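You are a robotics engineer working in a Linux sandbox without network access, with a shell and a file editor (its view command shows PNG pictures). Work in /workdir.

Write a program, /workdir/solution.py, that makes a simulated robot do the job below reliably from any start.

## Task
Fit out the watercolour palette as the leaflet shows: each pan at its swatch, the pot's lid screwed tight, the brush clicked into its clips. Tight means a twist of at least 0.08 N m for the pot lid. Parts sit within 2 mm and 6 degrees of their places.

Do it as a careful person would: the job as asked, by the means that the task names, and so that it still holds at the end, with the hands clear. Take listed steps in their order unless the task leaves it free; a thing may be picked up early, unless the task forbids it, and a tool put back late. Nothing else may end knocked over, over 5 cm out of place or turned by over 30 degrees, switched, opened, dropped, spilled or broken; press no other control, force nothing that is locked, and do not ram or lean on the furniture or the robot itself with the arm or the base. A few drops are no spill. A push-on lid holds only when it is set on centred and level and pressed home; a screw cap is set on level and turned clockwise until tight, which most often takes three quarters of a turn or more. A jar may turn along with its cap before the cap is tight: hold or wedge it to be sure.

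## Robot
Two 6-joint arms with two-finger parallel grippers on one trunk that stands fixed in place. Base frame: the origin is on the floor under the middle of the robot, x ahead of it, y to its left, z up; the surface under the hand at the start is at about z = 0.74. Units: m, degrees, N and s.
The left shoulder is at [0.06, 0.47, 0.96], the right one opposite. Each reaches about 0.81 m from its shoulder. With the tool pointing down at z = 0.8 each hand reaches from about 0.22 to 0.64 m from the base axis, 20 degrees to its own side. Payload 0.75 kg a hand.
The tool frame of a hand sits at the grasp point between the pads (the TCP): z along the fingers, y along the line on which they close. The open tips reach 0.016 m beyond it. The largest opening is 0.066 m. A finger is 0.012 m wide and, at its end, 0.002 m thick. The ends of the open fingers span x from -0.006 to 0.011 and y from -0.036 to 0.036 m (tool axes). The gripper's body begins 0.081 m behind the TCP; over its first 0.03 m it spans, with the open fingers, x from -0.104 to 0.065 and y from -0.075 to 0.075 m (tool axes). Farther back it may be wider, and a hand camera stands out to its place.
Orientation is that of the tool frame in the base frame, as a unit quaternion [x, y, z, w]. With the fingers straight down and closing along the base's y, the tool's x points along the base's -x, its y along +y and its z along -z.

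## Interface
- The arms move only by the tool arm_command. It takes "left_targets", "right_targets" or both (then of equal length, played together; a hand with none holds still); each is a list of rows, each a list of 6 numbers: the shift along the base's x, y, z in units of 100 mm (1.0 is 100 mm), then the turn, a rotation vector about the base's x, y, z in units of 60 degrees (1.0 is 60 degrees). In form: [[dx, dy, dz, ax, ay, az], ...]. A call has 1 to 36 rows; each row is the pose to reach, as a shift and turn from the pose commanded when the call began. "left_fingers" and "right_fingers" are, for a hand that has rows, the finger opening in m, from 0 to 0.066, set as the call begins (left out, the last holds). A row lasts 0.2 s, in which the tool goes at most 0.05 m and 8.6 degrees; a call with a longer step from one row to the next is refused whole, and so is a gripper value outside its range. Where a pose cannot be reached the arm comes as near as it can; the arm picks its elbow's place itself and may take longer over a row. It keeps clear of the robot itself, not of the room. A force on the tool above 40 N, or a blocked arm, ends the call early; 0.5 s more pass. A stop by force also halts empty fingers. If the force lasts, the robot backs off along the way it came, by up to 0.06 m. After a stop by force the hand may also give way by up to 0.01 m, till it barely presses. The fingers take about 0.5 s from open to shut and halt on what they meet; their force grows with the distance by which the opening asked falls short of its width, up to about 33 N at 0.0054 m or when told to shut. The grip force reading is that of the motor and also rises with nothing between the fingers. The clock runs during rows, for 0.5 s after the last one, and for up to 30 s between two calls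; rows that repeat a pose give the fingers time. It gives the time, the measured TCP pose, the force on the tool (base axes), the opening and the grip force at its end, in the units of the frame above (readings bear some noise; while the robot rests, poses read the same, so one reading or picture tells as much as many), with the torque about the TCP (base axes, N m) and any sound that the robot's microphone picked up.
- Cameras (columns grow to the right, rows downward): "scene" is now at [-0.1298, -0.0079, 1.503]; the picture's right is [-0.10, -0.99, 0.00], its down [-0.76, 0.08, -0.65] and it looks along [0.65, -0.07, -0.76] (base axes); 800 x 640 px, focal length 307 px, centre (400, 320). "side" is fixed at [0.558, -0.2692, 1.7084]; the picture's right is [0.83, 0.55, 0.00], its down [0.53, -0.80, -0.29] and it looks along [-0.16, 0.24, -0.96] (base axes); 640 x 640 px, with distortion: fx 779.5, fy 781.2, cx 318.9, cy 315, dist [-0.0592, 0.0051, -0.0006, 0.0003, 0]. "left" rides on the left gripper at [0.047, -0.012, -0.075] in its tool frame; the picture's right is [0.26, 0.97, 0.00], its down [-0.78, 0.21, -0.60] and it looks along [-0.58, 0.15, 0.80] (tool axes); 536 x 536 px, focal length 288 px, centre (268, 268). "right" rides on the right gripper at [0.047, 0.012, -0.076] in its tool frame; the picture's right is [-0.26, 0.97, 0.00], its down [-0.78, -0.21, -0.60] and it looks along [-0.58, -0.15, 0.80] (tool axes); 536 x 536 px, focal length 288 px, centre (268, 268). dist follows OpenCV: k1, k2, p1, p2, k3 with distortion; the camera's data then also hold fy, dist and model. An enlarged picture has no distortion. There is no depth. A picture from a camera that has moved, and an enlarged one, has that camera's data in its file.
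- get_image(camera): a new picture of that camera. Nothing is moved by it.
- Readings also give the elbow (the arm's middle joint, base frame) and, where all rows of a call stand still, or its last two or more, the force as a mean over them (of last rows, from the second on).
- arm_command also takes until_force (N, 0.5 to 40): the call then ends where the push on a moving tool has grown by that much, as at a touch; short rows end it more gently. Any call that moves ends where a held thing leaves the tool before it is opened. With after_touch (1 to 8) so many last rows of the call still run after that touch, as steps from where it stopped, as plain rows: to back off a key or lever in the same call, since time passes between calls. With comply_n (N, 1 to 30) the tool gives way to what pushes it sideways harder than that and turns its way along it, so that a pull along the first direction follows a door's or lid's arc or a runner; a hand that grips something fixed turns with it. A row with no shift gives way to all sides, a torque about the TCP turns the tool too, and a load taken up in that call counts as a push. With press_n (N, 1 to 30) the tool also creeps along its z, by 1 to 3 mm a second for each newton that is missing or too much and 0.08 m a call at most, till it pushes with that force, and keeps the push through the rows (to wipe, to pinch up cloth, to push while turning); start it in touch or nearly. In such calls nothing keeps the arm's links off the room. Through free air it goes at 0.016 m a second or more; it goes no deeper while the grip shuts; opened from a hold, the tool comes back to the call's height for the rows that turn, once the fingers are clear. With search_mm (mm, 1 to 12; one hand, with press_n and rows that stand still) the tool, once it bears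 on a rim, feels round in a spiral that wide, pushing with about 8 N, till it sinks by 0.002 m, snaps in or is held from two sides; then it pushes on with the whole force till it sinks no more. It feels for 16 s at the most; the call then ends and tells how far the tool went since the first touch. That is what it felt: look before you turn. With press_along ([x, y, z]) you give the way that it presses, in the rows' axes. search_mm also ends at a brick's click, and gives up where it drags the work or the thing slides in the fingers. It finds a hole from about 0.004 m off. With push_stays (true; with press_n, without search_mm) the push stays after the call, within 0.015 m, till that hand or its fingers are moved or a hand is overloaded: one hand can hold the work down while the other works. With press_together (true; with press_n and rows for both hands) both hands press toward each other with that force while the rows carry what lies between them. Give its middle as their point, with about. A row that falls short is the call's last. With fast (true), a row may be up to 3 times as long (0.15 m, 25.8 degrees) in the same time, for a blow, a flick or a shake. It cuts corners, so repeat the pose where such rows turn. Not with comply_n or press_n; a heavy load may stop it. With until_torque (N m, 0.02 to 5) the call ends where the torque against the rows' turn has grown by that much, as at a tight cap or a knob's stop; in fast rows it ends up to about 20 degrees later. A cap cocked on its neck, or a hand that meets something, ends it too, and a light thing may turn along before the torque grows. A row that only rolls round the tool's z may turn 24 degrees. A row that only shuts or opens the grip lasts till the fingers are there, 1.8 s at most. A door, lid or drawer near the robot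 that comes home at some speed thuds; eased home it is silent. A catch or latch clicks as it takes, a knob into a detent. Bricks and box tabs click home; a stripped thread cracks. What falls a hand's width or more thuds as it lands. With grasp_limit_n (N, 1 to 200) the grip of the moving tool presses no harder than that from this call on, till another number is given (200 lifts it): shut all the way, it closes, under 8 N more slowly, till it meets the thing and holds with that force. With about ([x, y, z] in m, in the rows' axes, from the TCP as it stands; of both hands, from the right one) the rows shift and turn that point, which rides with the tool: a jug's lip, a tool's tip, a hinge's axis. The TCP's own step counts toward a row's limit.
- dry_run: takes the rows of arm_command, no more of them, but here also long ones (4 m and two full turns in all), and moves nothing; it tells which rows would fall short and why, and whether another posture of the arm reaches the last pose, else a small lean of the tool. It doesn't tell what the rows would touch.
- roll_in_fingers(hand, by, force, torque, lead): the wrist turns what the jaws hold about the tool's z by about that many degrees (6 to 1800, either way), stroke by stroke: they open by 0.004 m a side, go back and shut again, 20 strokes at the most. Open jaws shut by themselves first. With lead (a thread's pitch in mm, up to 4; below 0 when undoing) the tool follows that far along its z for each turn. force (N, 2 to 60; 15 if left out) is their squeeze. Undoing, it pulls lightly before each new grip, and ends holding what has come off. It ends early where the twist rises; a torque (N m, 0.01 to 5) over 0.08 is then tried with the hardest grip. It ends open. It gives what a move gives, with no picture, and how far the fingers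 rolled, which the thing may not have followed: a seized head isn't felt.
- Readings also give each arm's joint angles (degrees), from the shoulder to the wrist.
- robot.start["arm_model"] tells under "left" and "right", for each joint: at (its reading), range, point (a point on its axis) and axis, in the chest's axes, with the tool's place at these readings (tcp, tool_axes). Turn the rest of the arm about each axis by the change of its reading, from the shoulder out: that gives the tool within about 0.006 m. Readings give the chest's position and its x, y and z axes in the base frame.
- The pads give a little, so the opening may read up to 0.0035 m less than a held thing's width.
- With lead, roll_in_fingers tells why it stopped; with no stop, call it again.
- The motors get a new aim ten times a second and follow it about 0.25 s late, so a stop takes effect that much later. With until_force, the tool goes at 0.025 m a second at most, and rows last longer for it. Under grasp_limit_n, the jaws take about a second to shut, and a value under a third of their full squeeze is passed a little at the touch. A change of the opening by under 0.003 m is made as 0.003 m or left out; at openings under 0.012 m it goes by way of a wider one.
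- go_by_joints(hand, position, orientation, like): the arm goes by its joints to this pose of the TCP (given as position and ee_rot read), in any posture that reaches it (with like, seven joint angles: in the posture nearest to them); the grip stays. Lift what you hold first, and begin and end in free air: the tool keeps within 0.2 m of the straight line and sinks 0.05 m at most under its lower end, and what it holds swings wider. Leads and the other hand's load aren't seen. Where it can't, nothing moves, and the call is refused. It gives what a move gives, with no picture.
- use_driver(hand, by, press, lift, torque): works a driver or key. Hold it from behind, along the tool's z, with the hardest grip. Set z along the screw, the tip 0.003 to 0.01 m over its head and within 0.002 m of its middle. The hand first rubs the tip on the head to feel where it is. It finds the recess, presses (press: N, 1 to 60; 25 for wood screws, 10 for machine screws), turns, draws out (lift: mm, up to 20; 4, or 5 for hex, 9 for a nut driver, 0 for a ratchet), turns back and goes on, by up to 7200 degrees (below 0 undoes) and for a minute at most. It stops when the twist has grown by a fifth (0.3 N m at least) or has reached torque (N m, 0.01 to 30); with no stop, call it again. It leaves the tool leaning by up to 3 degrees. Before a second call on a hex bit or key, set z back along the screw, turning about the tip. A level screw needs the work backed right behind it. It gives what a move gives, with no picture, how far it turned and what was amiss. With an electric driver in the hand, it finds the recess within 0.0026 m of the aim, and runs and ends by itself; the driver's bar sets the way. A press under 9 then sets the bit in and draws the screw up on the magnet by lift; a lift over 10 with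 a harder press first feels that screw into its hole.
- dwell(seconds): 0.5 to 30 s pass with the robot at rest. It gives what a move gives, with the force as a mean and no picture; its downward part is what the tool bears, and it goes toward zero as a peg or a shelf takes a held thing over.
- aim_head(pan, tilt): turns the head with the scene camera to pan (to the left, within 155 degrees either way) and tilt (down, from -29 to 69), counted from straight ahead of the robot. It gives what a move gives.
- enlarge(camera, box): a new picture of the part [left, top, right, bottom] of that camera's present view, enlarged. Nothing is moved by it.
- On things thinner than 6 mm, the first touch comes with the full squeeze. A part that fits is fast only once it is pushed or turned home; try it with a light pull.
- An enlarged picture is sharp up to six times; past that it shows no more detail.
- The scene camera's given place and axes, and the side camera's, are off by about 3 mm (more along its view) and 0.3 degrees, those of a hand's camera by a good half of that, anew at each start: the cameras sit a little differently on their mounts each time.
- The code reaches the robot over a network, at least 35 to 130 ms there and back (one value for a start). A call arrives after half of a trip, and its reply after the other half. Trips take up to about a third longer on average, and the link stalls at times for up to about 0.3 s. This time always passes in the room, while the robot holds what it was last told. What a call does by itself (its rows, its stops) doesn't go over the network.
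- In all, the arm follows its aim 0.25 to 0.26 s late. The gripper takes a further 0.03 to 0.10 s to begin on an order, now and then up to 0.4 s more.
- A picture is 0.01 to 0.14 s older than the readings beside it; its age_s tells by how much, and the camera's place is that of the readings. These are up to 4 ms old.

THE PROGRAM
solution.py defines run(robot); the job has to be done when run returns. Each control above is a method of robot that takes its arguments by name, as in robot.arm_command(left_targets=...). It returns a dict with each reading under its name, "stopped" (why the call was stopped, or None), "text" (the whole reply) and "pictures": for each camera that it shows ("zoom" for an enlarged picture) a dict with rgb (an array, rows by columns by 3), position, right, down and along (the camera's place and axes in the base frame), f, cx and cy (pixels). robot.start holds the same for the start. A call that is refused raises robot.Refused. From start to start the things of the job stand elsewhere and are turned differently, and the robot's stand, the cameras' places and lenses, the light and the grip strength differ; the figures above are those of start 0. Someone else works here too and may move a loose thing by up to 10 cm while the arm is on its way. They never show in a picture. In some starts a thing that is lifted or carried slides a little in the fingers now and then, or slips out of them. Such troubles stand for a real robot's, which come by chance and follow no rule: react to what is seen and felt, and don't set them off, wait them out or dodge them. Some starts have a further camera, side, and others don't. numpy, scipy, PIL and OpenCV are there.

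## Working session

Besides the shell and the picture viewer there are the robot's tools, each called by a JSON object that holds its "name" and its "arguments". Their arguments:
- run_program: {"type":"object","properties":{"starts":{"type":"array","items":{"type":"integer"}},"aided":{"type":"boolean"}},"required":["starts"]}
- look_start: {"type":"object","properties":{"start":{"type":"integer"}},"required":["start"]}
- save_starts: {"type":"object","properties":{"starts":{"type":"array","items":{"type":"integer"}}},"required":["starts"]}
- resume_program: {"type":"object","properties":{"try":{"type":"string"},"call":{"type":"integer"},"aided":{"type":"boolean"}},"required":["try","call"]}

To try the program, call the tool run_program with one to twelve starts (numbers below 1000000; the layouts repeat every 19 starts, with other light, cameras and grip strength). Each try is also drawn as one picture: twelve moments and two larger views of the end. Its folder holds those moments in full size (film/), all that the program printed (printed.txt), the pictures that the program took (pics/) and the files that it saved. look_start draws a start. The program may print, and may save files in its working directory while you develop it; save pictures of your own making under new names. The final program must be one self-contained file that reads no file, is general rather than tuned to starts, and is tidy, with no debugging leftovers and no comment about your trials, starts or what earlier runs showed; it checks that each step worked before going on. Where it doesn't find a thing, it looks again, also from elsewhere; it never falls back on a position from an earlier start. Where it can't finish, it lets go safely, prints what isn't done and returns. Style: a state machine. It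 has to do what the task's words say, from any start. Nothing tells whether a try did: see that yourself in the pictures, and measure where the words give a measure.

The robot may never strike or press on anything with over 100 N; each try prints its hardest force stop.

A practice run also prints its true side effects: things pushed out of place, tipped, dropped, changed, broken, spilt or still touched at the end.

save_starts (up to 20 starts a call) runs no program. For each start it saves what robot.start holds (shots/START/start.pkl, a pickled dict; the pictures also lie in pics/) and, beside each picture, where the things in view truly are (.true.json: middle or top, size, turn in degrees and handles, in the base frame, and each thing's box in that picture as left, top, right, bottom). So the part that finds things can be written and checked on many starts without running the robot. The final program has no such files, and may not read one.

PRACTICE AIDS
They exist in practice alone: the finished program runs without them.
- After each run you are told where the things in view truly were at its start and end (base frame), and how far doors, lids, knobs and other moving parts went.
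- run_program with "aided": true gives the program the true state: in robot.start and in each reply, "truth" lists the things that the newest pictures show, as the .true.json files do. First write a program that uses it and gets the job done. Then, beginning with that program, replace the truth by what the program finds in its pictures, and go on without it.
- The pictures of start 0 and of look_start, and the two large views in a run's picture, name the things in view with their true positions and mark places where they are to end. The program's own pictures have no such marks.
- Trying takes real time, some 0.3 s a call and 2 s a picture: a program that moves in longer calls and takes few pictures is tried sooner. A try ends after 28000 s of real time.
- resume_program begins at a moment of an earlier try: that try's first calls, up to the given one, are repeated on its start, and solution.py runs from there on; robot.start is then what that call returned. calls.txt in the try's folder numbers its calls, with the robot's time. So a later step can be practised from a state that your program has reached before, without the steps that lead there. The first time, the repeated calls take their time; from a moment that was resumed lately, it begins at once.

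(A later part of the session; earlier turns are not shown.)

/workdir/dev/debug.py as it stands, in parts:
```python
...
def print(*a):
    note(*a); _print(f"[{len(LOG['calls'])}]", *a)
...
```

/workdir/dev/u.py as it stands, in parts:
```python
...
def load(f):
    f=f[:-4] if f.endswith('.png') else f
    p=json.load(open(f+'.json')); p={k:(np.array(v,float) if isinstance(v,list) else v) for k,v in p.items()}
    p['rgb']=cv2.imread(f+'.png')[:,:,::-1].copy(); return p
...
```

```bash
cd /workdir && cat src/40_bench.py src/50_plan.py src/60_job.py
```

```text
# ---------------------------------------------------------------- the bench

BASE_PLATE = prism(box(100, 600, 80), 740, 835)


def grip(shape, lean, heading=0):
    """The tool's pose in a part's frame. A positive lean brings the hand camera over the part."""
    tool = turn(Z, (shape.heading + heading) * DEG) @ DOWN @ turn(Y, lean * DEG)
    lowest = apply(tool, Fingers.finger(1, 0))[:, 2].min()
    contact = apply(tool, [0 if shape is LID else Fingers.pad, 0, Fingers.tip - 3 * MM])
    return shift(shape.hold_x - contact[0], -contact[1], -shape.depth - lowest) @ tool


class Part:
    def __init__(self, name, shape, x, y, z, swatch=None):
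        self.name, self.shape, self.swatch = name, shape, swatch
        self.seat = shift(x * MM, y * MM, z * MM)
        self.pose = None
        self.placed = False
        self.failures = 0


class Bench:
    """What is known of the table: the palette, the parts, and the height of all that is in the way."""
    MIDDLE, HALF = np.array([0.44, -0.04]), np.array([0.30, 0.52])

    def __init__(self):
        names = "yellow orange red purple blue green brown black".split()
        self.parts = [Part(f"{name} pan", PAN, x, -2, 7.7, k) for k, (name, x) in enumerate(zip(names, PALETTE.columns))]
        self.parts += [Part("mixing dish", DISH, -50, -54, 10.2), Part("pot", POT, 75, -58, 33.2),
                       Part("lid", LID, 75, -58, 38), Part("brush", BRUSH, 0, -96, -0.5)]
        self.pot, self.lid, self.brush = self.parts[-3:]
        self.palette = None
        self.swatches = None
        self.clutter = self.heights = None

    def where(self, part):
        return self.palette @ part.seat if part.placed else part.pose

    def hide_parts(self, shot, but=None):
        for part in self.parts:
            if part.placed and part is not but:
                shot.hide(apply(self.where(part), part.shape.body))

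    def on_palette(self, pose):
        return (abs(apply(inv(self.palette), pose[:3, 3])[:2]) < [0.115, 0.105]).all()

    # finding things

    def misfits(self, shot, pose):
        colour = shot.colour(pose, PAN.face)
        return np.array([np.inf if colour is None else paint_misfit(colour, swatch) for swatch in self.swatches])

    def lying(self, shot, shape, centre, half, count):
        """Fits of the things of this shape that lie on the table or on the palette."""
        fits = [fit for fit in search(shot, shape, (*centre, shape.level), half, count) if not self.on_palette(fit.pose)]
        if (abs(self.palette[:2, 3] - centre) < np.add(half, 0.15)).all():
            level = shape.level + PALETTE_TOP - TABLE
            fits += [fit for fit in search(shot, shape, (*self.palette[:2, 3], level), (0.15, 0.15), 3)
                     if self.on_palette(fit.pose) and fit.support > 0.8]
        return sorted(fits, key=lambda fit: -fit.score)

    def register(self, shot, centre, half):
        """Note where the loose parts lie that a picture shows in a box round a point."""
        self.hide_parts(shot)
        loose = [part for part in self.parts if not part.placed]
        pans = [part for part in loose if part.shape is PAN]
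        if pans:
            fits = self.lying(shot, PAN, centre, half, len(pans) + 6)
            misfits = np.array([self.misfits(shot, fit.pose) for fit in fits]).reshape(-1, 8)
            misfits = (misfits - misfits.min(1, keepdims=True))[:, [pan.swatch for pan in pans]]
            for row, column in zip(*linear_sum_assignment(np.minimum(misfits, 10))):
                if misfits[row, column] < 5:
                    pans[column].pose = fits[row].pose
        for part in loose[len(pans):]:
            if part.pose is None:
                fits = self.lying(shot, part.shape, centre, half, 4)
                part.pose = fits[0].pose if fits else None
            if part.pose is not None:
                shot.hide(apply(part.pose, part.shape.body))

    # keeping clear

    def map_clutter(self, shot):
        """Take what is neither bare table nor a known thing for low clutter, or far back for the leaflet."""
        shot.hide(apply(self.palette, PALETTE.body), 4)
        for part in self.parts:
            if self.where(part) is not None:
                shot.hide(apply(self.where(part), part.shape.body), 4)
        odd = []
        for level in (PALETTE_TOP, TABLE):
            image, shown = shot.from_above(shift(*self.MIDDLE, level), self.HALF, MM)
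            red, green, blue = cv2.GaussianBlur(image, (0, 0), 1.2).transpose(2, 0, 1)
            blueness = (blue - red) / (blue + red + 1)
            odd.append(shown * (np.median(blueness[shown]) - blueness))
        paper = (odd[1] > 0.04) & (green > np.median(green[shown]))
        paper[:, :self.cells([0.57, 0])[1]] = False
        behind = np.cumsum(cv2.morphologyEx(paper.astype(np.uint8), cv2.MORPH_OPEN, np.ones((9, 5))), 1) > 0
        leaflet = behind * 0.012 + np.cumsum(behind, 1) * MM / np.tan(20 * DEG)
        self.clutter = (TABLE + np.maximum(leaflet, 0.015 * (np.minimum(*odd) > 0.08))).astype(np.float32)

    def cells(self, points):
        cells = np.rint((np.asarray(points)[..., :2] - self.MIDDLE + self.HALF) / MM).astype(int)
        cells = np.clip(cells, 0, np.rint(2 * self.HALF / MM).astype(int))
        return cells[..., 1], cells[..., 0]

    def map_heights(self, but):
        """Heights of all but one part: as they are, with a narrow margin, and with a wide one."""
        bodies = [BASE_PLATE, apply(self.palette, PALETTE.shelf), apply(self.palette, PALETTE.insert)]
        bodies += [apply(self.where(part), part.shape.body) for part in self.parts
                   if part is not but and self.where(part) is not None]
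        heights = self.clutter.copy()
        for body in sorted(bodies, key=lambda body: body[:, 2].max()):
            hull = cv2.convexHull(np.stack(self.cells(body)[::-1], 1).astype(np.int32))
            cv2.fillConvexPoly(heights, hull, float(body[:, 2].max()))
        self.heights = [heights, cv2.dilate(heights, np.ones((7, 7))), cv2.dilate(heights, np.ones((25, 25))) + 0.01]

    def overlap(self, points, margin):
        """By how many millimetres these points dip into the heights."""
        return max(0.0, (self.heights[margin][self.cells(points)] - points[:, 2]).max() / MM)

    def crowding(self, tool, gap):
        """0 where the hand has room, growing as it comes close to things or into them."""
        tips, rest = (apply(tool, points) for points in Fingers.hull(gap))
        return (3 * max(0, self.overlap(tips, 0) - 3) + 0.4 * max(0, self.overlap(tips, 1) - 3)
                + 3 * self.overlap(rest, 0) + 0.15 * self.overlap(rest, 2))


# ---------------------------------------------------------------- planning

HOVER = 0.035
JAW_ROOM = 0.009


class Hold:
    """One way for an arm to hold a part: grip is the tool's pose in the part's frame."""

    def __init__(self, arm, shape, lean, crosswise):
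        self.arm, self.shape, self.crosswise = arm, shape, crosswise
        self.grip = grip(shape, lean, 90 * crosswise)
        self.width = shape.size[0 if crosswise else 1]
        self.cost = (lean / (30 if lean > 0 else 20)) ** 2

    def best_at(self, bench, pose):
        """The cost of using this hold on a part at that pose, and the variant of the pose that gives it."""
        costs = []
        for variant in self.shape.variants:
            tool = pose @ variant @ self.grip
            cost = self.arm.strain(tool) + self.arm.strain(shift(z=HOVER) @ tool) + 0.01 * tilt_of(variant) / DEG
            costs.append(cost + bench.crowding(tool, self.width + JAW_ROOM) if cost < np.inf else cost)
        return min(costs), self.shape.variants[np.argmin(costs)]


class Plan:
    """Take the part, turned by one variant, and bring it to its seat, turned by another, or to a spot."""

    def __init__(self, cost, hold, taken, seated=None, spot=None):
        self.cost, self.hold, self.taken, self.seated, self.spot = cost, hold, taken, seated, spot


def free_spots(bench, shape, arms):
    """Some free places on the table that these arms reach easily."""
    radius = norm(shape.size[:2]) / 2 / MM
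    footprint = np.vstack([prism(ring(r), 11, 11) for r in (radius, radius / 2, 1)])
    spots = [shift(x, y, shape.level) for x in np.arange(0.25, 0.56, 0.02) for y in np.arange(-0.32, 0.33, 0.02)
             if not bench.overlap(footprint + [x, y, TABLE], 2)]
    return sorted(spots, key=lambda spot: max(abs(norm(spot[:2, 3] - arm.shoulder[:2]) - 0.4) for arm in arms)
                  + 2 * max(0, 0.29 - spot[0, 3]))[:12]


def make_plan(bench, arms, part, may_relay):
    """The cheapest plan; it goes by way of a spot on the table where no one hold suits both ends."""
    shape = part.shape
    bench.map_heights(but=part)
    holds = [Hold(arm, shape, lean, crosswise) for arm in arms for lean in shape.leans
             for crosswise in range(1 + (shape is PAN))]
    takes = {hold: hold.best_at(bench, part.pose) for hold in holds}
    seats = {hold: hold.best_at(bench, bench.palette @ part.seat) for hold in holds if not hold.crosswise}
    plans = [Plan(hold.cost + takes[hold][0] + cost, hold, takes[hold][1], seated)
             for hold, (cost, seated) in seats.items()]
    if may_relay and shape is not BRUSH and min(plan.cost for plan in plans) > 4:
        firsts, seconds = (sorted(ends, key=lambda hold: hold.cost + ends[hold][0])[:3] for ends in (takes, seats))
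        yaws = np.arange(0, 180, 30) * DEG if shape.symmetry else [0]
        for spot, yaw in itertools.product(free_spots(bench, shape, {firsts[0].arm, seconds[0].arm}), yaws):
            pose = spot @ turn(Z, yaw)
            onward = min(hold.cost + hold.best_at(bench, pose)[0] + seats[hold][0] for hold in seconds)
            for hold in firsts:
                cost, variant = hold.best_at(bench, pose)
                plans.append(Plan(4 + onward + hold.cost + takes[hold][0] + cost, hold, takes[hold][1], spot=pose @ variant))
    return min(plans, key=lambda plan: plan.cost)


def views(bench, arm, point):
    """Poses from which the arm's camera sees a point on the table well, the easiest first."""
    costs = []
    for heading, lean in itertools.product(range(0, 360, 30), (0, 15, -15, -30)):
        tool = flat(*point, heading * DEG) @ DOWN @ turn(Y, lean * DEG) @ shift(0.05, 0, -0.17)
        cost = arm.strain(tool) + (lean / 30) ** 2 + 30 * max(0, 0.2 - (tool @ arm.mount)[0, 3])
        if cost < np.inf:
            costs.append((cost + bench.crowding(tool, WIDE_OPEN), len(costs), tool))
    return [tool for _, _, tool in sorted(costs)]


# ---------------------------------------------------------------- the job

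class State(enum.Enum):
    SURVEY = enum.auto()
    CALIBRATE = enum.auto()
    CHOOSE = enum.auto()
    SEARCH = enum.auto()
    PLAN = enum.auto()
    PICK = enum.auto()
    SET_DOWN = enum.auto()
    INSERT = enum.auto()
    SCREW = enum.auto()
    CLIP = enum.auto()
    CHECK = enum.auto()
    RECOVER = enum.auto()
    INSPECT = enum.auto()
    FINISH = enum.auto()
    END = enum.auto()


class Job:
    """The state machine. Each state is the method of its name, and returns the next state."""

    def __init__(self, robot):
        self.link = Link(robot)
        self.arms = [Arm(self.link, hand) for hand in ("left", "right")]
        self.bench = Bench()
        self.uncalibrated = list(self.arms)
        self.part = self.job = None
        self.relays = 0
        self.troubles = 0

    def run(self):
        state = State.SURVEY
        while state is not State.END:
            try:
                state = getattr(self, state.name.lower())()
            except (Trouble, self.link.robot.Refused) as trouble:
                print(f"{state.name}: {trouble}")
                self.troubles += 1
                state = State.RECOVER if self.troubles < 6 else State.FINISH if state is not State.FINISH else State.END

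    # moving about

    def park(self, arm):
        rest = flat(0.28, 0.9 * arm.shoulder[1], 0.96, 0) @ DOWN
        if norm(arm.pose[:3, 3] - rest[:3, 3]) > 0.03:
            self.travel(arm, rest)

    def take_turn(self, arm):
        for other in self.arms:
            if other is not arm:
                self.park(other)

    def travel(self, arm, goal):
        """Up, across and down, as low as the things in the way allow."""
        start = arm.pose
        points = np.vstack(Fingers.hull(round(arm.gap, 3)))
        if arm.held:
            points = np.vstack([points, apply(arm.in_hand, arm.held.shape.body)])
        for height in np.arange(min(start[2, 3], goal[2, 3]), 0.93, 0.008):
            first, last = (shift(z=max(0, height - pose[2, 3])) @ pose for pose in (start, goal))
            way = arm.sweep(first, last, 0.01)
            if self.bench.heights and not any(self.bench.overlap(apply(pose, points), 2) for pose in way):
                break
        else:
            first, last = (shift(z=max(0, 0.93 - pose[2, 3])) @ pose for pose in (start, goal))
        arm.go(first, first, last, last, goal)

    # looking

    def head_shot(self):
        """The table as the head camera sees it, in two enlarged halves."""
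        self.link.call("aim_head", pan=-4, tilt=55)
        whole = Shot(self.link.picture("scene"))
        pixels = whole.project(prism(box(240, 480, 460, -40), 740, 760))
        size = np.array(whole.hidden.shape[::-1])
        unit = int(np.ceil(min((np.ptp(pixels, axis=0) / [10, 4]).max(), size[0] // 10)))
        left, top = np.clip((pixels.min(0) + pixels.max(0)) / 2 - [5 * unit, 2 * unit], 0, size - [10 * unit, 4 * unit])
        halves = [self.link.picture("scene", (left + k * unit, top, left + (k + 5) * unit, top + 4 * unit)) for k in (0, 5)]
        shot = Shot(dict(halves[0], rgb=np.hstack([half["rgb"] for half in halves])))
        shot.hide(BASE_PLATE)
        return shot

    def see_palette(self, arm, shot, rough=False):
        """The palette's pose in a hand camera's picture, by which that arm's calibration is refined."""
        bench = self.bench
        bench.hide_parts(shot)
        starts = [bench.palette]
        if rough:
            steps = sorted(itertools.product((0, -5, 5, -10, 10), repeat=2), key=norm)[:21]
            starts = [shot.pose @ twist(np.r_[0, 0, 0, a * DEG, b * DEG, 0]) @ inv(shot.pose) @ bench.palette
                      for a, b in steps]
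            coarse = best_fit(shot, PALETTE, bench.palette, spread(30, 20, 6, 6), starts, (16, 12, 9, 6, 4, 2.5))
            starts = [coarse.pose]
        else:
            starts += [bench.palette @ shift(x * MM, y * MM) for x, y in ring(5, 6)]
        fit = best_fit(shot, PALETTE, starts[0], spread(5, 3, 1.5, 2), starts)
        if fit.support < 0.7 or fit.seen < 0.06:
            raise Trouble("the palette is not where it was")
        seen = arm.learn(fit, bench.palette, spread(0.3, 0.1, 0.05, 0.1) if rough else spread(3, 0.1, 0.05, 1))
        if not rough:
            bench.palette = flat(*seen[:2, 3], PALETTE_TOP, yaw_of(seen))
        return seen

    def see_part(self, arm, part):
        """Measure a loose part anew from close by."""
        shot, shape, bench = arm.shoot(), part.shape, self.bench
        bench.hide_parts(shot)
        starts = [part.pose] + [shift(x * MM, y * MM) @ part.pose for x, y in ring(4, 6)]
        fit = best_fit(shot, shape, part.pose, spread(5, 1.5, 0.7, 5 if shape.symmetry else 0.1), starts)
        fits = [fit] if fit.support > 0.75 and looks_right(shot, shape, fit.pose) else []
        fits = fits or bench.lying(shot, shape, part.pose[:2, 3], (0.03, 0.03), 3)
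        if not fits:
            part.pose = None
            raise Trouble(f"the {part.name} is not where it was")
        pose = fits[0].pose
        pose = pose @ turn(Z, yaw_of(part.pose) - yaw_of(pose)) if not shape.symmetry else pose
        if shape.symmetry == 2 and pose[:3, 0] @ part.pose[:3, 0] < 0:
            pose = pose @ turn(Z, np.pi)
        return pose

    def see_in_hand(self, arm):
        """Measure the held part against the fingers, and give the pose of its seat in the same picture."""
        part, shot = arm.held, arm.shoot()
        expected = arm.pose @ arm.in_hand
        to_part = np.kron(np.eye(2), arm.in_hand[:3, :3].T)
        slip = np.diag(np.r_[np.array([2, 0.5, 1.5]) * MM, np.array([0.7, 3, 0.7]) * DEG] ** 2)
        starts = [arm.pose @ shift(x * MM, 0, z * MM) @ arm.in_hand for x, z in [(0, 0), *ring(3, 6)]]
        fit = best_fit(shot, part.shape, expected, to_part @ slip @ to_part.T, starts)
        if fit.support < 0.65:
            raise Trouble(f"the {part.name} is not seen in the hand")
        arm.in_hand = inv(arm.pose) @ fit.pose
        shot.hide(apply(fit.pose, part.shape.body), 4)
        return shot

    # states

    def survey(self):
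        bench = self.bench
        for arm in self.arms:
            self.park(arm)
        shot = self.head_shot()
        fits = search(shot, PALETTE, (0.44, -0.06, PALETTE_TOP), (0.25, 0.4), 2)
        if not fits:
            raise Trouble("the palette is not in sight")
        bench.palette = flat(*fits[0].pose[:2, 3], PALETTE_TOP, yaw_of(fits[0].pose))
        if bench.swatches is None:
            bench.swatches = [shot.colour(bench.palette, patch) for patch in PALETTE.swatches]
        for part in bench.parts:
            part.pose = None
        bench.register(shot, bench.MIDDLE, (0.26, 0.48))
        bench.map_clutter(shot)
        bench.map_heights(but=None)
        return State.CALIBRATE if self.uncalibrated else State.CHOOSE

    def calibrate(self):
        arm = self.uncalibrated[0]
        self.take_turn(arm)
        poses = views(self.bench, arm, self.bench.palette[:3, 3])
        poses[1:] = [pose for pose in poses if pose[:2, 1] @ poses[0][:2, 1] < 0.2][:1]
        for pose in poses:
            self.travel(arm, pose)
            self.see_palette(arm, arm.shoot(), rough=True)
        self.uncalibrated.pop(0)
        return State.CALIBRATE if self.uncalibrated else State.CHOOSE

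    def choose(self):
        waiting = [part for part in self.bench.parts if not part.placed]
        if not waiting:
            return State.INSPECT
        if self.part is not waiting[0]:
            self.part, self.relays = waiting[0], 0
        return State.SEARCH if self.part.pose is None else State.PLAN

    def search(self):
        """Look round with the hand cameras, first along the strip that the robot's base hides."""
        bench, part = self.bench, self.part
        bench.map_heights(but=None)
        for x, y in itertools.product((0.23, 0.38, 0.53), (0.2, 0, -0.18, -0.36)[::1 if part.shape is PAN else -1]):
            arm = self.arms[y < 0]
            poses = views(bench, arm, (x, y, TABLE))
            if poses:
                self.take_turn(arm)
                self.travel(arm, poses[0])
                bench.register(arm.shoot(), (x, y), (0.1, 0.14))
            if part.pose is not None:
                return State.PLAN
        raise Trouble(f"the {part.name} is nowhere to be seen")

    def plan(self):
        self.job = make_plan(self.bench, self.arms, self.part, self.relays < 3)
        if self.job.cost == np.inf:
            raise Trouble(f"the {self.part.name} or its place is out of reach")
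        return State.PICK

    def pick(self):
        part, hold = self.part, self.job.hold
        arm, tool = hold.arm, self.job.taken @ hold.grip
        self.take_turn(arm)
        arm.set_fingers(hold.width + JAW_ROOM)
        self.travel(arm, shift(z=HOVER) @ levelled(part.pose) @ tool)
        for height in (hold.shape.depth + 5 * MM, 0):
            planned, part.pose = part.pose, self.see_part(arm, part)
            moved = untwist(inv(planned) @ part.pose)
            if norm(moved[:3]) > 0.015 or abs(moved[5]) > 15 * DEG:
                return State.PLAN
            goal = levelled(part.pose) @ tool
            arm.settle(shift(z=height) @ goal, 1.8 * MM, 1.2 * MM if height == 0 else 3 * MM)
        arm.set_fingers(0, grasp_limit_n=30 if part.shape in (LID, BRUSH) else 15)
        if not -0.005 < arm.gap - hold.width < 0.002:
            raise Trouble(f"the {part.name} is not between the fingers")
        arm.held, arm.in_hand = part, inv(arm.pose) @ part.pose @ self.job.taken
        arm.in_hand[1, 3] = 0
        return State.SET_DOWN if self.job.spot is not None else {LID: State.SCREW, BRUSH: State.CLIP}.get(part.shape, State.INSERT)

    def let_go(self, arm, room=0.007):
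        arm.set_fingers(arm.gap + room)
        arm.held = None
        arm.go(shift(z=HOVER) @ arm.pose)

    def set_down(self):
        arm, part, spot = self.job.hold.arm, self.part, self.job.spot
        self.travel(arm, shift(z=0.012) @ spot @ inv(arm.in_hand))
        self.see_in_hand(arm)
        arm.go(shift(z=-0.5 * MM) @ spot @ inv(arm.in_hand))
        part.pose = spot
        self.let_go(arm)
        self.relays += 1
        return State.PLAN

    def insert(self):
        """Dip one corner of the part into its recess, slide it to the walls there, and level it."""
        arm, part, shape = self.job.hold.arm, self.part, self.part.shape
        seat = self.bench.palette @ part.seat @ self.job.seated
        self.travel(arm, shift(z=0.02) @ seat @ inv(arm.in_hand))
        side = np.where(apply(inv(seat), arm.shoulder)[:2] > 0, 1, -1)
        corner = np.r_[side * shape.size[:2] / (2 if shape.symmetry else 2.83), -shape.size[2]]
        slope = 2.5 * MM / (2 * corner[:2])

        def tool(inward, height, share=1.0):
            tilt = frame(rot(np.array([-slope[1], slope[0], 0]) * share))
            offset = np.r_[side * (shape.play - inward * MM), height * MM]
            return seat @ shift(*corner + offset) @ tilt @ shift(*-corner) @ inv(arm.in_hand)

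        for height in (9, 8.5):
            seat = self.see_palette(arm, self.see_in_hand(arm)) @ part.seat @ self.job.seated
            if height == 9:
                arm.go(tool(2.5, 16), tool(2.5, height))
            arm.settle(tool(2.5, height), (1.5 if height == 9 else 1) * MM, 2 * MM)
        arm.go(tool(2.5, 5), tool(2.5, 2), tool(2.5, 2), tool(0.5, 2), tool(-1.5, 2), tool(-1.5, 1.5),
               tool(-1.2, 1, 0.6), tool(-0.8, 0.5, 0.3), tool(0, 0, 0), tool(0.3, -1, 0), pressing=True)
        part.pose = seat
        self.let_go(arm)
        return State.CHECK

    def check(self):
        arm, part = self.job.hold.arm, self.part
        shot = arm.shoot()
        self.bench.hide_parts(shot)
        starts = [part.pose] + [part.pose @ shift(x * MM, y * MM, 3 * MM) for x, y in ring(2, 4)]
        fit = best_fit(shot, part.shape, part.pose, spread(3, 4, 8, 4 if part.shape.symmetry else 0.1), starts)
        shot.hide(apply(fit.pose, part.shape.body), 4)
        relative = inv(arm.pose) @ fit.pose
        seat = self.see_palette(arm, shot) @ part.seat
        part.pose = arm.pose @ relative
        off = inv(seat) @ part.pose
        print(part.name, fit.support, off[:3, 3] / MM, tilt_of(off) / DEG)
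        part.placed = fit.support > 0.7 and norm(off[:3, 3]) < 1.6 * MM and tilt_of(off) < 4 * DEG
        if part is self.bench.pot and part.placed:
            self.bench.lid.seat[:2, 3] = (part.seat @ off)[:2, 3]
        if not part.placed:
            self.troubles += 1
        return State.CHOOSE if self.troubles < 6 else State.FINISH

    def screw(self):
        return State.FINISH

    def recover(self):
        for arm in self.arms:
            if arm.held:
                self.let_go(arm)
        return State.SURVEY

    def inspect(self):
        return State.FINISH

    def finish(self):
        for arm in self.arms:
            if arm.held:
                self.let_go(arm)
            self.park(arm)
        return State.END


def run(robot):
    Job(robot).run()
```

```bash
cd /workdir && cat build.sh dev/debug.py dev/only.py dev/x3.py dev/show.py dev/core.py dev/t14.py; ls runs; ls runs/$(ls runs | tail -1)
```

```text
#!/bin/sh
# ./build.sh final  -> clean program;  ./build.sh [extra files] -> with the practice wrapper
cd /workdir
if [ "$1" = final ]; then cat src/*.py > solution.py; else cat src/*.py dev/debug.py "$@" > solution.py; fi
python3 -c "import solution"


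# ======== practice only ========
import pickle, traceback, sys, time
np.set_printoptions(precision=2, suppress=True, linewidth=200)
LOG = dict(calls=[], fits=[], notes=[])
CUR = {}
_call = Link.call
def _dcall(self, name, **a):
    r = _call(self, name, **a)
    job = CUR.get("job")
    e = dict(n=len(LOG["calls"]) + 1, name=name, args=a, state=CUR.get("state"), fn=[f.name for f in traceback.extract_stack()[-7:-1]],
             res={k: v for k, v in r.items() if k != "pictures"})
    if job:
        e["arms"] = {m.hand: dict(pose=m.pose, wish=m.true_pose(m.wish, m.errors), q=m.joints, qw=m.wish, errors=m.errors, in_hand=m.in_hand, held=m.held and m.held.name) for m in job.arms}
    LOG["calls"].append(e)
    return r
Link.call = _dcall
_best = best_fit
def best_fit(shot, shape, guess, *a, **k):
    f = _best(shot, shape, guess, *a, **k)
    LOG["fits"].append(dict(n=len(LOG["calls"]), shape=type(shape).__name__, cam=shot.pose, pose=f.pose, guess=guess, support=f.support, seen=f.seen,
                            hidden=np.packbits(shot.hidden), fn=traceback.extract_stack()[-2].name, info=f.info))
    return f
def note(*a):
    LOG["notes"].append(f"[{len(LOG['calls'])}] " + " ".join(str(x) for x in a))
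_print = print
def print(*a):
    note(*a); _print(f"[{len(LOG['calls'])}]", *a)
def _wrap(name):
    f = getattr(Job, name)
    def g(self):
        CUR["state"] = name; CUR["job"] = self
        r = f(self)
        if name == "plan":
            p = self.job
            note("plan", self.part.name, p.hold.arm.hand, f"lean {np.degrees(np.arcsin(p.hold.grip[2, 0])):.0f} x{p.hold.crosswise} cost {p.cost:.1f}", self.part.pose[:3, 3] * 1000, "relay" if p.spot is not None else "")
        if name == "survey":
            note("survey missing", [p.name for p in self.bench.parts if p.pose is None and not p.placed])
        return r
    setattr(Job, name, g)
for _s in State:
    if hasattr(Job, _s.name.lower()): _wrap(_s.name.lower())
_run = run
def run(robot):
    try:
        _run(robot)
    except Exception:
        _print(traceback.format_exc()[-900:])
    finally:
        pickle.dump(LOG, open("log.pkl", "wb")); open("notes.txt", "w").write("\n".join(LOG["notes"]) + "\n")
def only(*names):
    def choose(self):
        waiting = [p for p in self.bench.parts if not p.placed and p.name in names]
        if not waiting: return State.INSPECT
        if self.part is not waiting[0]: self.part, self.relays = waiting[0], 0
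        return State.SEARCH if self.part.pose is None else State.PLAN
    Job.choose = choose
    _init = Job.__init__
    def init(self, robot):
        _init(self, robot)
        if not any("pan" in n for n in names): self.uncalibrated = self.arms[1:]
    Job.__init__ = init
def tru(self, *names):
    return [(t["name"], t.get("centre"), t.get("yaw")) for t in self.link.picture and self.link.call("get_image", camera="side").get("truth", []) if any(n in t["name"] for n in names)]
only("pot", "lid")
def screw(self):
    CUR["state"] = "screw"
    arm, part = self.job.hold.arm, self.part
    seat = self.bench.palette @ part.seat @ self.job.seated
    q = arm.solve(seat @ inv(arm.in_hand))
    spin = turn(Z, (q[5] + 160 * DEG))
    seat = seat @ spin
    self.travel(arm, shift(z=0.018) @ seat @ inv(arm.in_hand))
    for h in (12, 11):
        seat = self.see_palette(arm, self.see_in_hand(arm)) @ part.seat @ self.job.seated @ spin
        arm.settle(shift(z=h * MM) @ seat @ inv(arm.in_hand), 0.8 * MM, 2 * MM)
    def say(w):
        n = self.link.now
        print(w, (inv(seat) @ arm.pose @ arm.in_hand)[:3, 3] / MM, f"roll {arm.joints[5] / DEG:.0f}", n["right_wrist_force"], n["right_ft_torque"], n["right_finger_gap"], n["stopped"], [(k, v) for k, v in n.items() if "sound" in k or "heard" in k])
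    def at(x, y, h): return seat @ shift(x * MM, y * MM, h * MM) @ inv(arm.in_hand)
    def rel(): return (inv(seat) @ arm.pose @ arm.in_hand)[:3, 3] / MM
    for x, y in [(0, 0), (1, 0), (-1, 0), (0, 1), (0, -1), (2, 0), (-2, 0), (0, 2), (0, -2), (0, 0)]:
        arm.settle(at(x, y, 11), 0.7 * MM, 1.5 * MM); out = []
        for k in range(9):
            z = rel()[2]
            arm.go(at(x, y, z - 2))
            lag = (arm.aim - arm.joints - arm.sag(arm.joints))[1] / DEG; F = self.link.now["right_wrist_force"][2]
            out.append(f"{rel().round(1)}{lag:.1f}/{F:.0f}")
            if z - rel()[2] < 0.6 and (lag > 1.3 or F > 9): break
        print((x, y), *out)
        arm.go(at(*rel()[:2], 13))
        old = arm.in_hand
        seat = self.see_palette(arm, self.see_in_hand(arm)) @ part.seat @ self.job.seated @ spin
        note("slip", untwist(inv(old) @ arm.in_hand) * [1e3, 1e3, 1e3, 57, 57, 57])
    return State.FINISH
Job.screw = screw
# show.py RUN from to [scale crop cols] : overlay fits ;  show.py RUN -c from to : calls
from core import *
r=glob.glob(f'/workdir/runs/{sys.argv[1]}*')[0];L=pickle.load(open(r+'/log.pkl','rb'))
if sys.argv[2]=='-c':
    for e in L['calls'][int(sys.argv[3])-1:int(sys.argv[4])]:
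        h='left' if 'left_targets' in e['args'] or e['args'].get('camera')=='left' or e['args'].get('hand')=='left' else 'right';a=e['arms'][h];R=e['res']
        if e['name']=='get_image':
            print(e['n'],'pic',h[0],*[f"{f['shape']} {f['support']:.2f}/{f['seen']:.2f} d{untwist(inv(f['guess'])@f['pose'])*[1e3,1e3,1e3,57,57,57]}" for f in L['fits'] if f['n']==e['n']]);continue
        off=a['pose'][:3,3]-a['wish'][:3,3]
        print(e['n'],e['state'],'/'.join(x for x in e['fn'][-4:] if x not in('command','follow','g',e['state'],'run')),h[0],len(e['args'].get(h+'_targets',[])),a['pose'][:3,3]*1e3,'off',(off*1e3).round(1),f"{norm(rotvec(a['pose']@inv(a['wish'])))/DEG:.1f}d",'F',np.round(R.get(h+'_wrist_force',0)),'gap',R.get(h+'_finger_gap'),R.get('stopped') or '')
    sys.exit()
a,b=int(sys.argv[2]),int(sys.argv[3]);sc=float(sys.argv[4]) if len(sys.argv)>4 else .75;cols=int(sys.argv[5]) if len(sys.argv)>5 else 4
SH=dict(Palette=PALETTE,Pan=PAN,Dish=DISH,Pot=POT,Lid=LID,Brush=BRUSH);ims=[]
for n,f in hand_pics(r,L).items():
    if not a<=n<=b: continue
    F=[x for x in L['fits'] if x['n']==n and x['shape'] in SH];sh=Shot(load(f),F[0]['cam'] if F else None)
    i=draw(sh,[(SH[x['shape']],x['pose']) for x in F],sc,mask=False)
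    cv2.putText(i,f"{n} "+' '.join(f"{x['support']:.2f}" for x in F),(4,i.shape[0]-8),0,.55,(0,255,255),2);ims.append(i)
cols=min(cols,len(ims));ims+=[ims[0]*0]*(-len(ims)%cols)
cv2.imwrite('/workdir/v/a.png',np.vstack([np.hstack(ims[i:i+cols]) for i in range(0,len(ims),cols)]))
import glob,sys,json,pickle,time,os
for _f in sorted(glob.glob('/workdir/src/*.py')): exec(compile(open(_f).read(),_f,'exec'),globals())
sys.path.insert(0,'/workdir/dev')
from u import load,save
from mont import mont
np.set_printoptions(precision=2,suppress=True,linewidth=200)
def truth(s):
    th={}
    for f in glob.glob(f'/workdir/shots/{s%19}/pics/*.true.json'):
        for t in json.load(open(f))['things']: th[(t['name'],tuple(t['centre']))]=t
    o={}
    for k in sorted(th): o.setdefault(k[0],[]).append(th[k])
    return o
def draw(shot,items,sc=2,crop=None,mask=True):
    i=shot.rgb.copy()
    if mask: i[shot.hidden>0]=i[shot.hidden>0]*.7+[0,0,70]
    i=cv2.resize(i.clip(0,255).astype(np.uint8),None,fx=sc,fy=sc,interpolation=cv2.INTER_CUBIC)
    for shape,T in items:
        P=shape.edges(apply(inv(T),shot.pose[:3,3]),False)[0]
        for u,v in shot.project(apply(T,P)):
            if abs(u)<2000 and abs(v)<2000: cv2.circle(i,(int(u*sc*16-8),int(v*sc*16-8)),18,(0,255,0),-1,cv2.LINE_AA,4)
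    if crop:
        u,v=(shot.project(items[0][1][:3,3])*sc).astype(int);i=cv2.copyMakeBorder(i,crop,crop,crop,crop,0)[max(v,0):max(v,0)+2*crop,max(u,0):max(u,0)+2*crop]
    return np.ascontiguousarray(i[:,:,::-1])
def survey_shot(r):
    a,b=[load(f) for f in sorted(glob.glob(r+'/pics/*zoom.png'))[:2]]
    a['rgb']=np.hstack([a['rgb'],b['rgb']]);sh=Shot(a);sh.hide(prism(box(100,700,80),740,835));return sh
class FakeRobot:
    def __init__(s,n): s.start=pickle.load(open(f'/workdir/shots/{n%19}/start.pkl','rb'))
def true_bench(s):
    tr=truth(s);b=Bench();P=lambda t,z:flat(*t['centre'][:2],z,t['yaw']*DEG)
    b.palette=P(tr['watercolour palette'][0],PALETTE_TOP)
    for p,t in zip(b.parts,tr['paint pan']): p.pose=P(t,PAN.level)
    for p,n in zip(b.parts[8:],['mixing dish','water pot','pot lid','travel brush']): p.pose=P(tr[n][0],p.shape.level)
    b.brush.pose=b.brush.pose@shift(-.004)
    c=np.full((1041,601),TABLE,np.float32);x=np.arange(601)*MM+.14
    c[100:640]+=np.maximum(0,x-.605)/np.tan(20*DEG)
    b.clutter=c;return b
def hand_pics(r,L):
    fs=[f for f in sorted(glob.glob(r+'/pics/*.png'),key=lambda f:int(os.path.basename(f).split('_')[0])) if f.endswith(('left.png','right.png')) and not os.path.basename(f).startswith('000')]
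    ns=[e['n'] for e in L['calls'] if e['name']=='get_image' and e['args']['camera'] in('left','right')]
    return dict(zip(ns[::-1],fs[::-1]).__reversed__() if 0 else list(zip(ns[::-1],fs[::-1]))[::-1])
from core import *
for s in map(int,sys.argv[1:]):
    link=Link(FakeRobot(s));arms=[Arm(link,h) for h in('left','right')];b=true_bench(s);out=[];t=time.time()
    for part in b.parts:
        if part.pose is None: part.placed=True;continue
        o=''
        for k in range(3):
            p=make_plan(b,arms,part,k<2);lean=np.degrees(np.arcsin(p.hold.grip[2,0]))
            o+=f"{p.hold.arm.hand[0].upper()}{lean:.0f}{'x'*p.hold.crosswise}:{p.cost:.1f}"
            if p.spot is None: break
            part.pose=p.spot;o+='>'
        out.append(o);part.placed=True
    print(s,f'{time.time()-t:.0f}s',*out)
002_start0
003_start0
004_start0
004_start11
004_start8
005_start1
005_start13
005_start16
005_start3
005_start4
005_start7
006_start0
007_start0
008_start0
009_start0
010_start0
011_start2
012_start2
013_start2
014_start12
015_start2
calls.txt
film
film.png
log.pkl
notes.txt
pics
printed.txt
solution.py
```

View /workdir/start0/pics/000_scene.png

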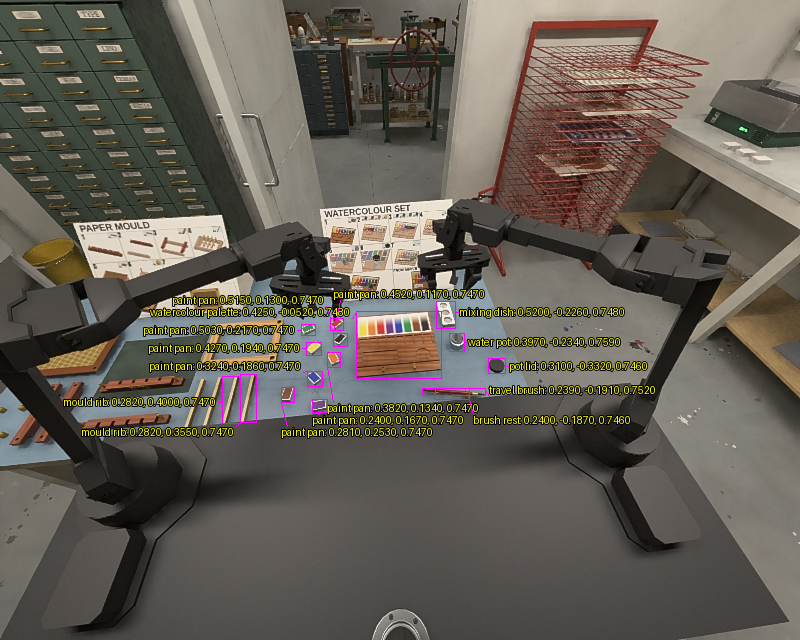

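```bash
cd /workdir && python3 - <<'E'
import pickle,glob
seen=set()
for r in sorted(glob.glob('runs/*/log.pkl')):
    try: L=pickle.load(open(r,'rb'))
    except Exception as e: print(r,e);continue
    if not isinstance(L,dict) or 'calls' not in L: continue
    for e in L['calls']:
        ks=tuple(e['res'].keys())
        if ks not in seen:
            seen.add(ks);print(r,e['n'],e['name'],ks)
        t=e['res'].get('text','')
        for l in t.split('\n'):
            if any(w in l.lower() for w in('sound','heard','click','thud','micro')): print(r,e['n'],l[:200])
L=pickle.load(open('runs/015_start2/log.pkl','rb'))
print(L['calls'][-8]['res']['text'])
print({k:v for k,v in L['calls'][-8]['res'].items() if k not in('text','truth')})
E
cat runs/015_start2/printed.txt | tail -15 | cut -c1-400
```

```text
runs/007_start0/log.pkl 1 arm_command ('stopped', 'text', 'time', 'left_position', 'left_ee_rot', 'left_wrist_force', 'left_mean force', 'left_ft_torque', 'left_finger_gap', 'left_grip_force', 'left_joint angles', 'left_elbow', 'right_position', 'right_ee_rot', 'right_wrist_force', 'right_mean force', 'right_ft_torque', 'right_finger_gap', 'right_grip_force', 'right_joint angles', 'right_elbow', "left joints allow a turn about the tool's z of", 'chest position', 'chest axes', 'head pan, tilt', 'truth')
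runs/007_start0/log.pkl 2 arm_command ('stopped', 'text', 'time', 'left_position', 'left_ee_rot', 'left_wrist_force', 'left_mean force', 'left_ft_torque', 'left_finger_gap', 'left_grip_force', 'left_joint angles', 'left_elbow', 'right_position', 'right_ee_rot', 'right_wrist_force', 'right_mean force', 'right_ft_torque', 'right_finger_gap', 'right_grip_force', 'right_joint angles', 'right_elbow', "right joints allow a turn about the tool's z of", 'chest position', 'chest axes', 'head pan, tilt', 'truth')
runs/007_start0/log.pkl 3 aim_head ('stopped', 'text', 'time', 'left_position', 'left_ee_rot', 'left_wrist_force', 'left_ft_torque', 'left_finger_gap', 'left_grip_force', 'left_joint angles', 'left_elbow', 'right_position', 'right_ee_rot', 'right_wrist_force', 'right_ft_torque', 'right_finger_gap', 'right_grip_force', 'right_joint angles', 'right_elbow', 'chest position', 'chest axes', 'head pan, tilt', 'truth')
runs/007_start0/log.pkl 4 get_image ('stopped', 'text', 'taken', 'truth')
runs/007_start0/log.pkl 5 enlarge ('stopped', 'text', '4.32 times; it has an f, cx and cy of its own', 'truth')
runs/007_start0/log.pkl 20 arm_command ('stopped', 'text', 'time', 'left_position', 'left_ee_rot', 'left_wrist_force', 'left_ft_torque', 'left_finger_gap', 'left_grip_force', 'left_joint angles', 'left_elbow', 'right_position', 'right_ee_rot', 'right_wrist_force', 'right_ft_torque', 'right_finger_gap', 'right_grip_force', 'right_joint angles', 'right_elbow', "left joints allow a turn about the tool's z of", 'chest position', 'chest axes', 'head pan, tilt', 'truth')
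runs/008_start0/log.pkl 8 dwell ('stopped', 'text', 'time', 'left_position', 'left_ee_rot', 'left_wrist_force', 'left_mean force', 'left_ft_torque', 'left_finger_gap', 'left_grip_force', 'left_joint angles', 'left_elbow', 'right_position', 'right_ee_rot', 'right_wrist_force', 'right_mean force', 'right_ft_torque', 'right_finger_gap', 'right_grip_force', 'right_joint angles', 'right_elbow', 'chest position', 'chest axes', 'head pan, tilt', 'truth')
runs/011_start2/log.pkl 5 enlarge ('stopped', 'text', '3.64 times; it has an f, cx and cy of its own', 'truth')
runs/012_start2/log.pkl 14 arm_command ('stopped', 'text', 'time', 'left_position', 'left_ee_rot', 'left_wrist_force', 'left_ft_torque', 'left_finger_gap', 'left_grip_force', 'left_joint angles', 'left_elbow', 'right_position', 'right_ee_rot', 'right_wrist_force', 'right_ft_torque', 'right_finger_gap', 'right_grip_force', 'right_joint angles', 'right_elbow', "right joints allow a turn about the tool's z of", 'chest position', 'chest axes', 'head pan, tilt', 'truth')
time: 167.9
left_position: [0.2785, 0.4201, 0.963]
left_ee_rot: [0.002, 1.0, -0.003, 0.002]
left_wrist_force: [0.2, -0.5, 0.1]
left_ft_torque: [0.02, -0.02, 0.05]
left_finger_gap: 0.066
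left_grip_force: 0.2
left_joint angles: [12.6, -22.6, 0.0, 131.5, 0.3, 70.9, 12.1]
left_elbow: [0.0009, 0.4831, 1.2599]
right_position: [0.4227, -0.1405, 0.8013]
right_ee_rot: [0.979, 0.202, 0.025, -0.002]
right_wrist_force: [-7.0, -7.4, 7.5]
right_ft_torque: [0.02, -0.08, -0.02]
right_finger_gap: 0.0415
right_grip_force: 32.4
right_joint angles: [42.7, 37.1, 0.0, 85.6, -1.5, 54.6, -159.9]
right_elbow: [0.228, -0.3149, 1.1633]
right joints allow a turn about the tool's z of: [330.0, -10.0]
chest position: [-0.0001, -0.0, 0.9599]
chest axes: [[1.0, 0.0, 0.0002], [0.0, 1.0, 0.0], [-0.0002, 0.0, 1.0]]
head pan, tilt: [-4.0, 55.1]
{'stopped': None, 'time': 167.9, 'left_position': [0.2785, 0.4201, 0.963], 'left_ee_rot': [0.002, 1.0, -0.003, 0.002], 'left_wrist_force': [0.2, -0.5, 0.1], 'left_ft_torque': [0.02, -0.02, 0.05], 'left_finger_gap': 0.066, 'left_grip_force': 0.2, 'left_joint angles': [12.6, -22.6, 0.0, 131.5, 0.3, 70.9, 12.1], 'left_elbow': [0.0009, 0.4831, 1.2599], 'right_position': [0.4227, -0.1405, 0.8013], 'right_ee_rot': [0.979, 0.202, 0.025, -0.002], 'right_wrist_force': [-7.0, -7.4, 7.5], 'right_ft_torque': [0.02, -0.08, -0.02], 'right_finger_gap': 0.0415, 'right_grip_force': 32.4, 'right_joint angles': [42.7, 37.1, 0.0, 85.6, -1.5, 54.6, -159.9], 'right_elbow': [0.228, -0.3149, 1.1633], "right joints allow a turn about the tool's z of": [330.0, -10.0], 'chest position': [-0.0001, -0.0, 0.9599], 'chest axes': [[1.0, 0.0, 0.0002], [0.0, 1.0, 0.0], [-0.0002, 0.0, 1.0]], 'head pan, tilt': [-4.0, 55.1]}
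[27] pot 0.9358974358974359 [-0.54  0.8   0.62] 0.2516489282254294
[52] (0, 0) [-0.6  0.7  9.6]0.6/2 [-0.6  0.   8.3]0.7/7 [-0.5 -0.8  8.3]0.9/8 [-0.7 -0.9  8.3]1.0/10
[64] (1, 0) [0.6 0.1 8.7]0.7/4 [0.5 0.1 8.7]0.9/6 [-0.1  0.1  8.6]1.1/8 [-0.9 -0.3  8.9]1.1/7 [-0.5 -0.2  8.5]0.6/8 [1.3 0.1 5.8]0.7/6 [ 0.  -0.3  5.2]0.7/4 [-0.3 -0.2  3.5]0.8/7 [-0.2 -0.2  3.5]1.0/4
[73] (-1, 0) [0.4 1.1 7.1]0.8/2 [0.1 0.2 4.5]0.8/2 [-0.6 -0.1  4. ]0.9/6 [-1.6  0.2  3.9]0.9/11
[85] (0, 1) [1.  1.5 8.2]0.8/3 [-0.2  0.6  5.9]0.7/1 [0.2 0.2 4.2]0.7/2 [-0.1  0.2  3.8]0.8/6 [-0.3  0.2  3.8]0.9/8 [-1.   0.1  3.6]1.0/12
[96] (0, -1) [-0.6  0.1  9.6]0.8/3 [-0.5 -0.2  6.9]0.6/2 [-0.2 -0.1  5.5]0.8/3 [-0.2 -0.1  5.1]0.9/6 [-0.3 -0.1  5.1]1.1/9
[108] (2, 0) [1.6 0.3 8.2]0.7/4 [1.4 0.7 6.6]0.7/3 [1.4 0.6 4.8]0.7/3 [1.2 0.3 4.1]0.8/7 [1.1 0.2 4. ]0.9/10
[117] (-2, 0) [-2.3 -0.7  9. ]0.8/8 [-2.3 -0.7  9.1]1.0/5 [-2.5 -0.7  9.1]1.1/7 [-2.7 -0.6  9. ]1.3/11
[128] (0, 2) [-0.2  2.1  9.3]0.7/3 [0.4 1.4 7. ]0.7/2 [0.7 1.1 4.8]0.7/2 [0.4 1.5 4.2]0.8/6 [-0.2  1.5  4.1]1.0/7 [-0.8  0.9  4.1]1.1/9
[134] (0, -2) [-0.5 -1.8  8.9]0.9/3 [-1.5 -2.   8.6]0.9/5 [-1.8 -2.   8.5]0.9/12
[143] (0, 0) [-0.1  0.7  8.6]0.7/1 [0.1 0.4 6.8]0.7/2 [0.4 0.3 5.3]0.8/2 [-0.4 -0.2  4.4]0.9/5 [-0.7 -0.3  4.2]1.0/8 [-0.7 -0.3  4.2]1.1/11
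```

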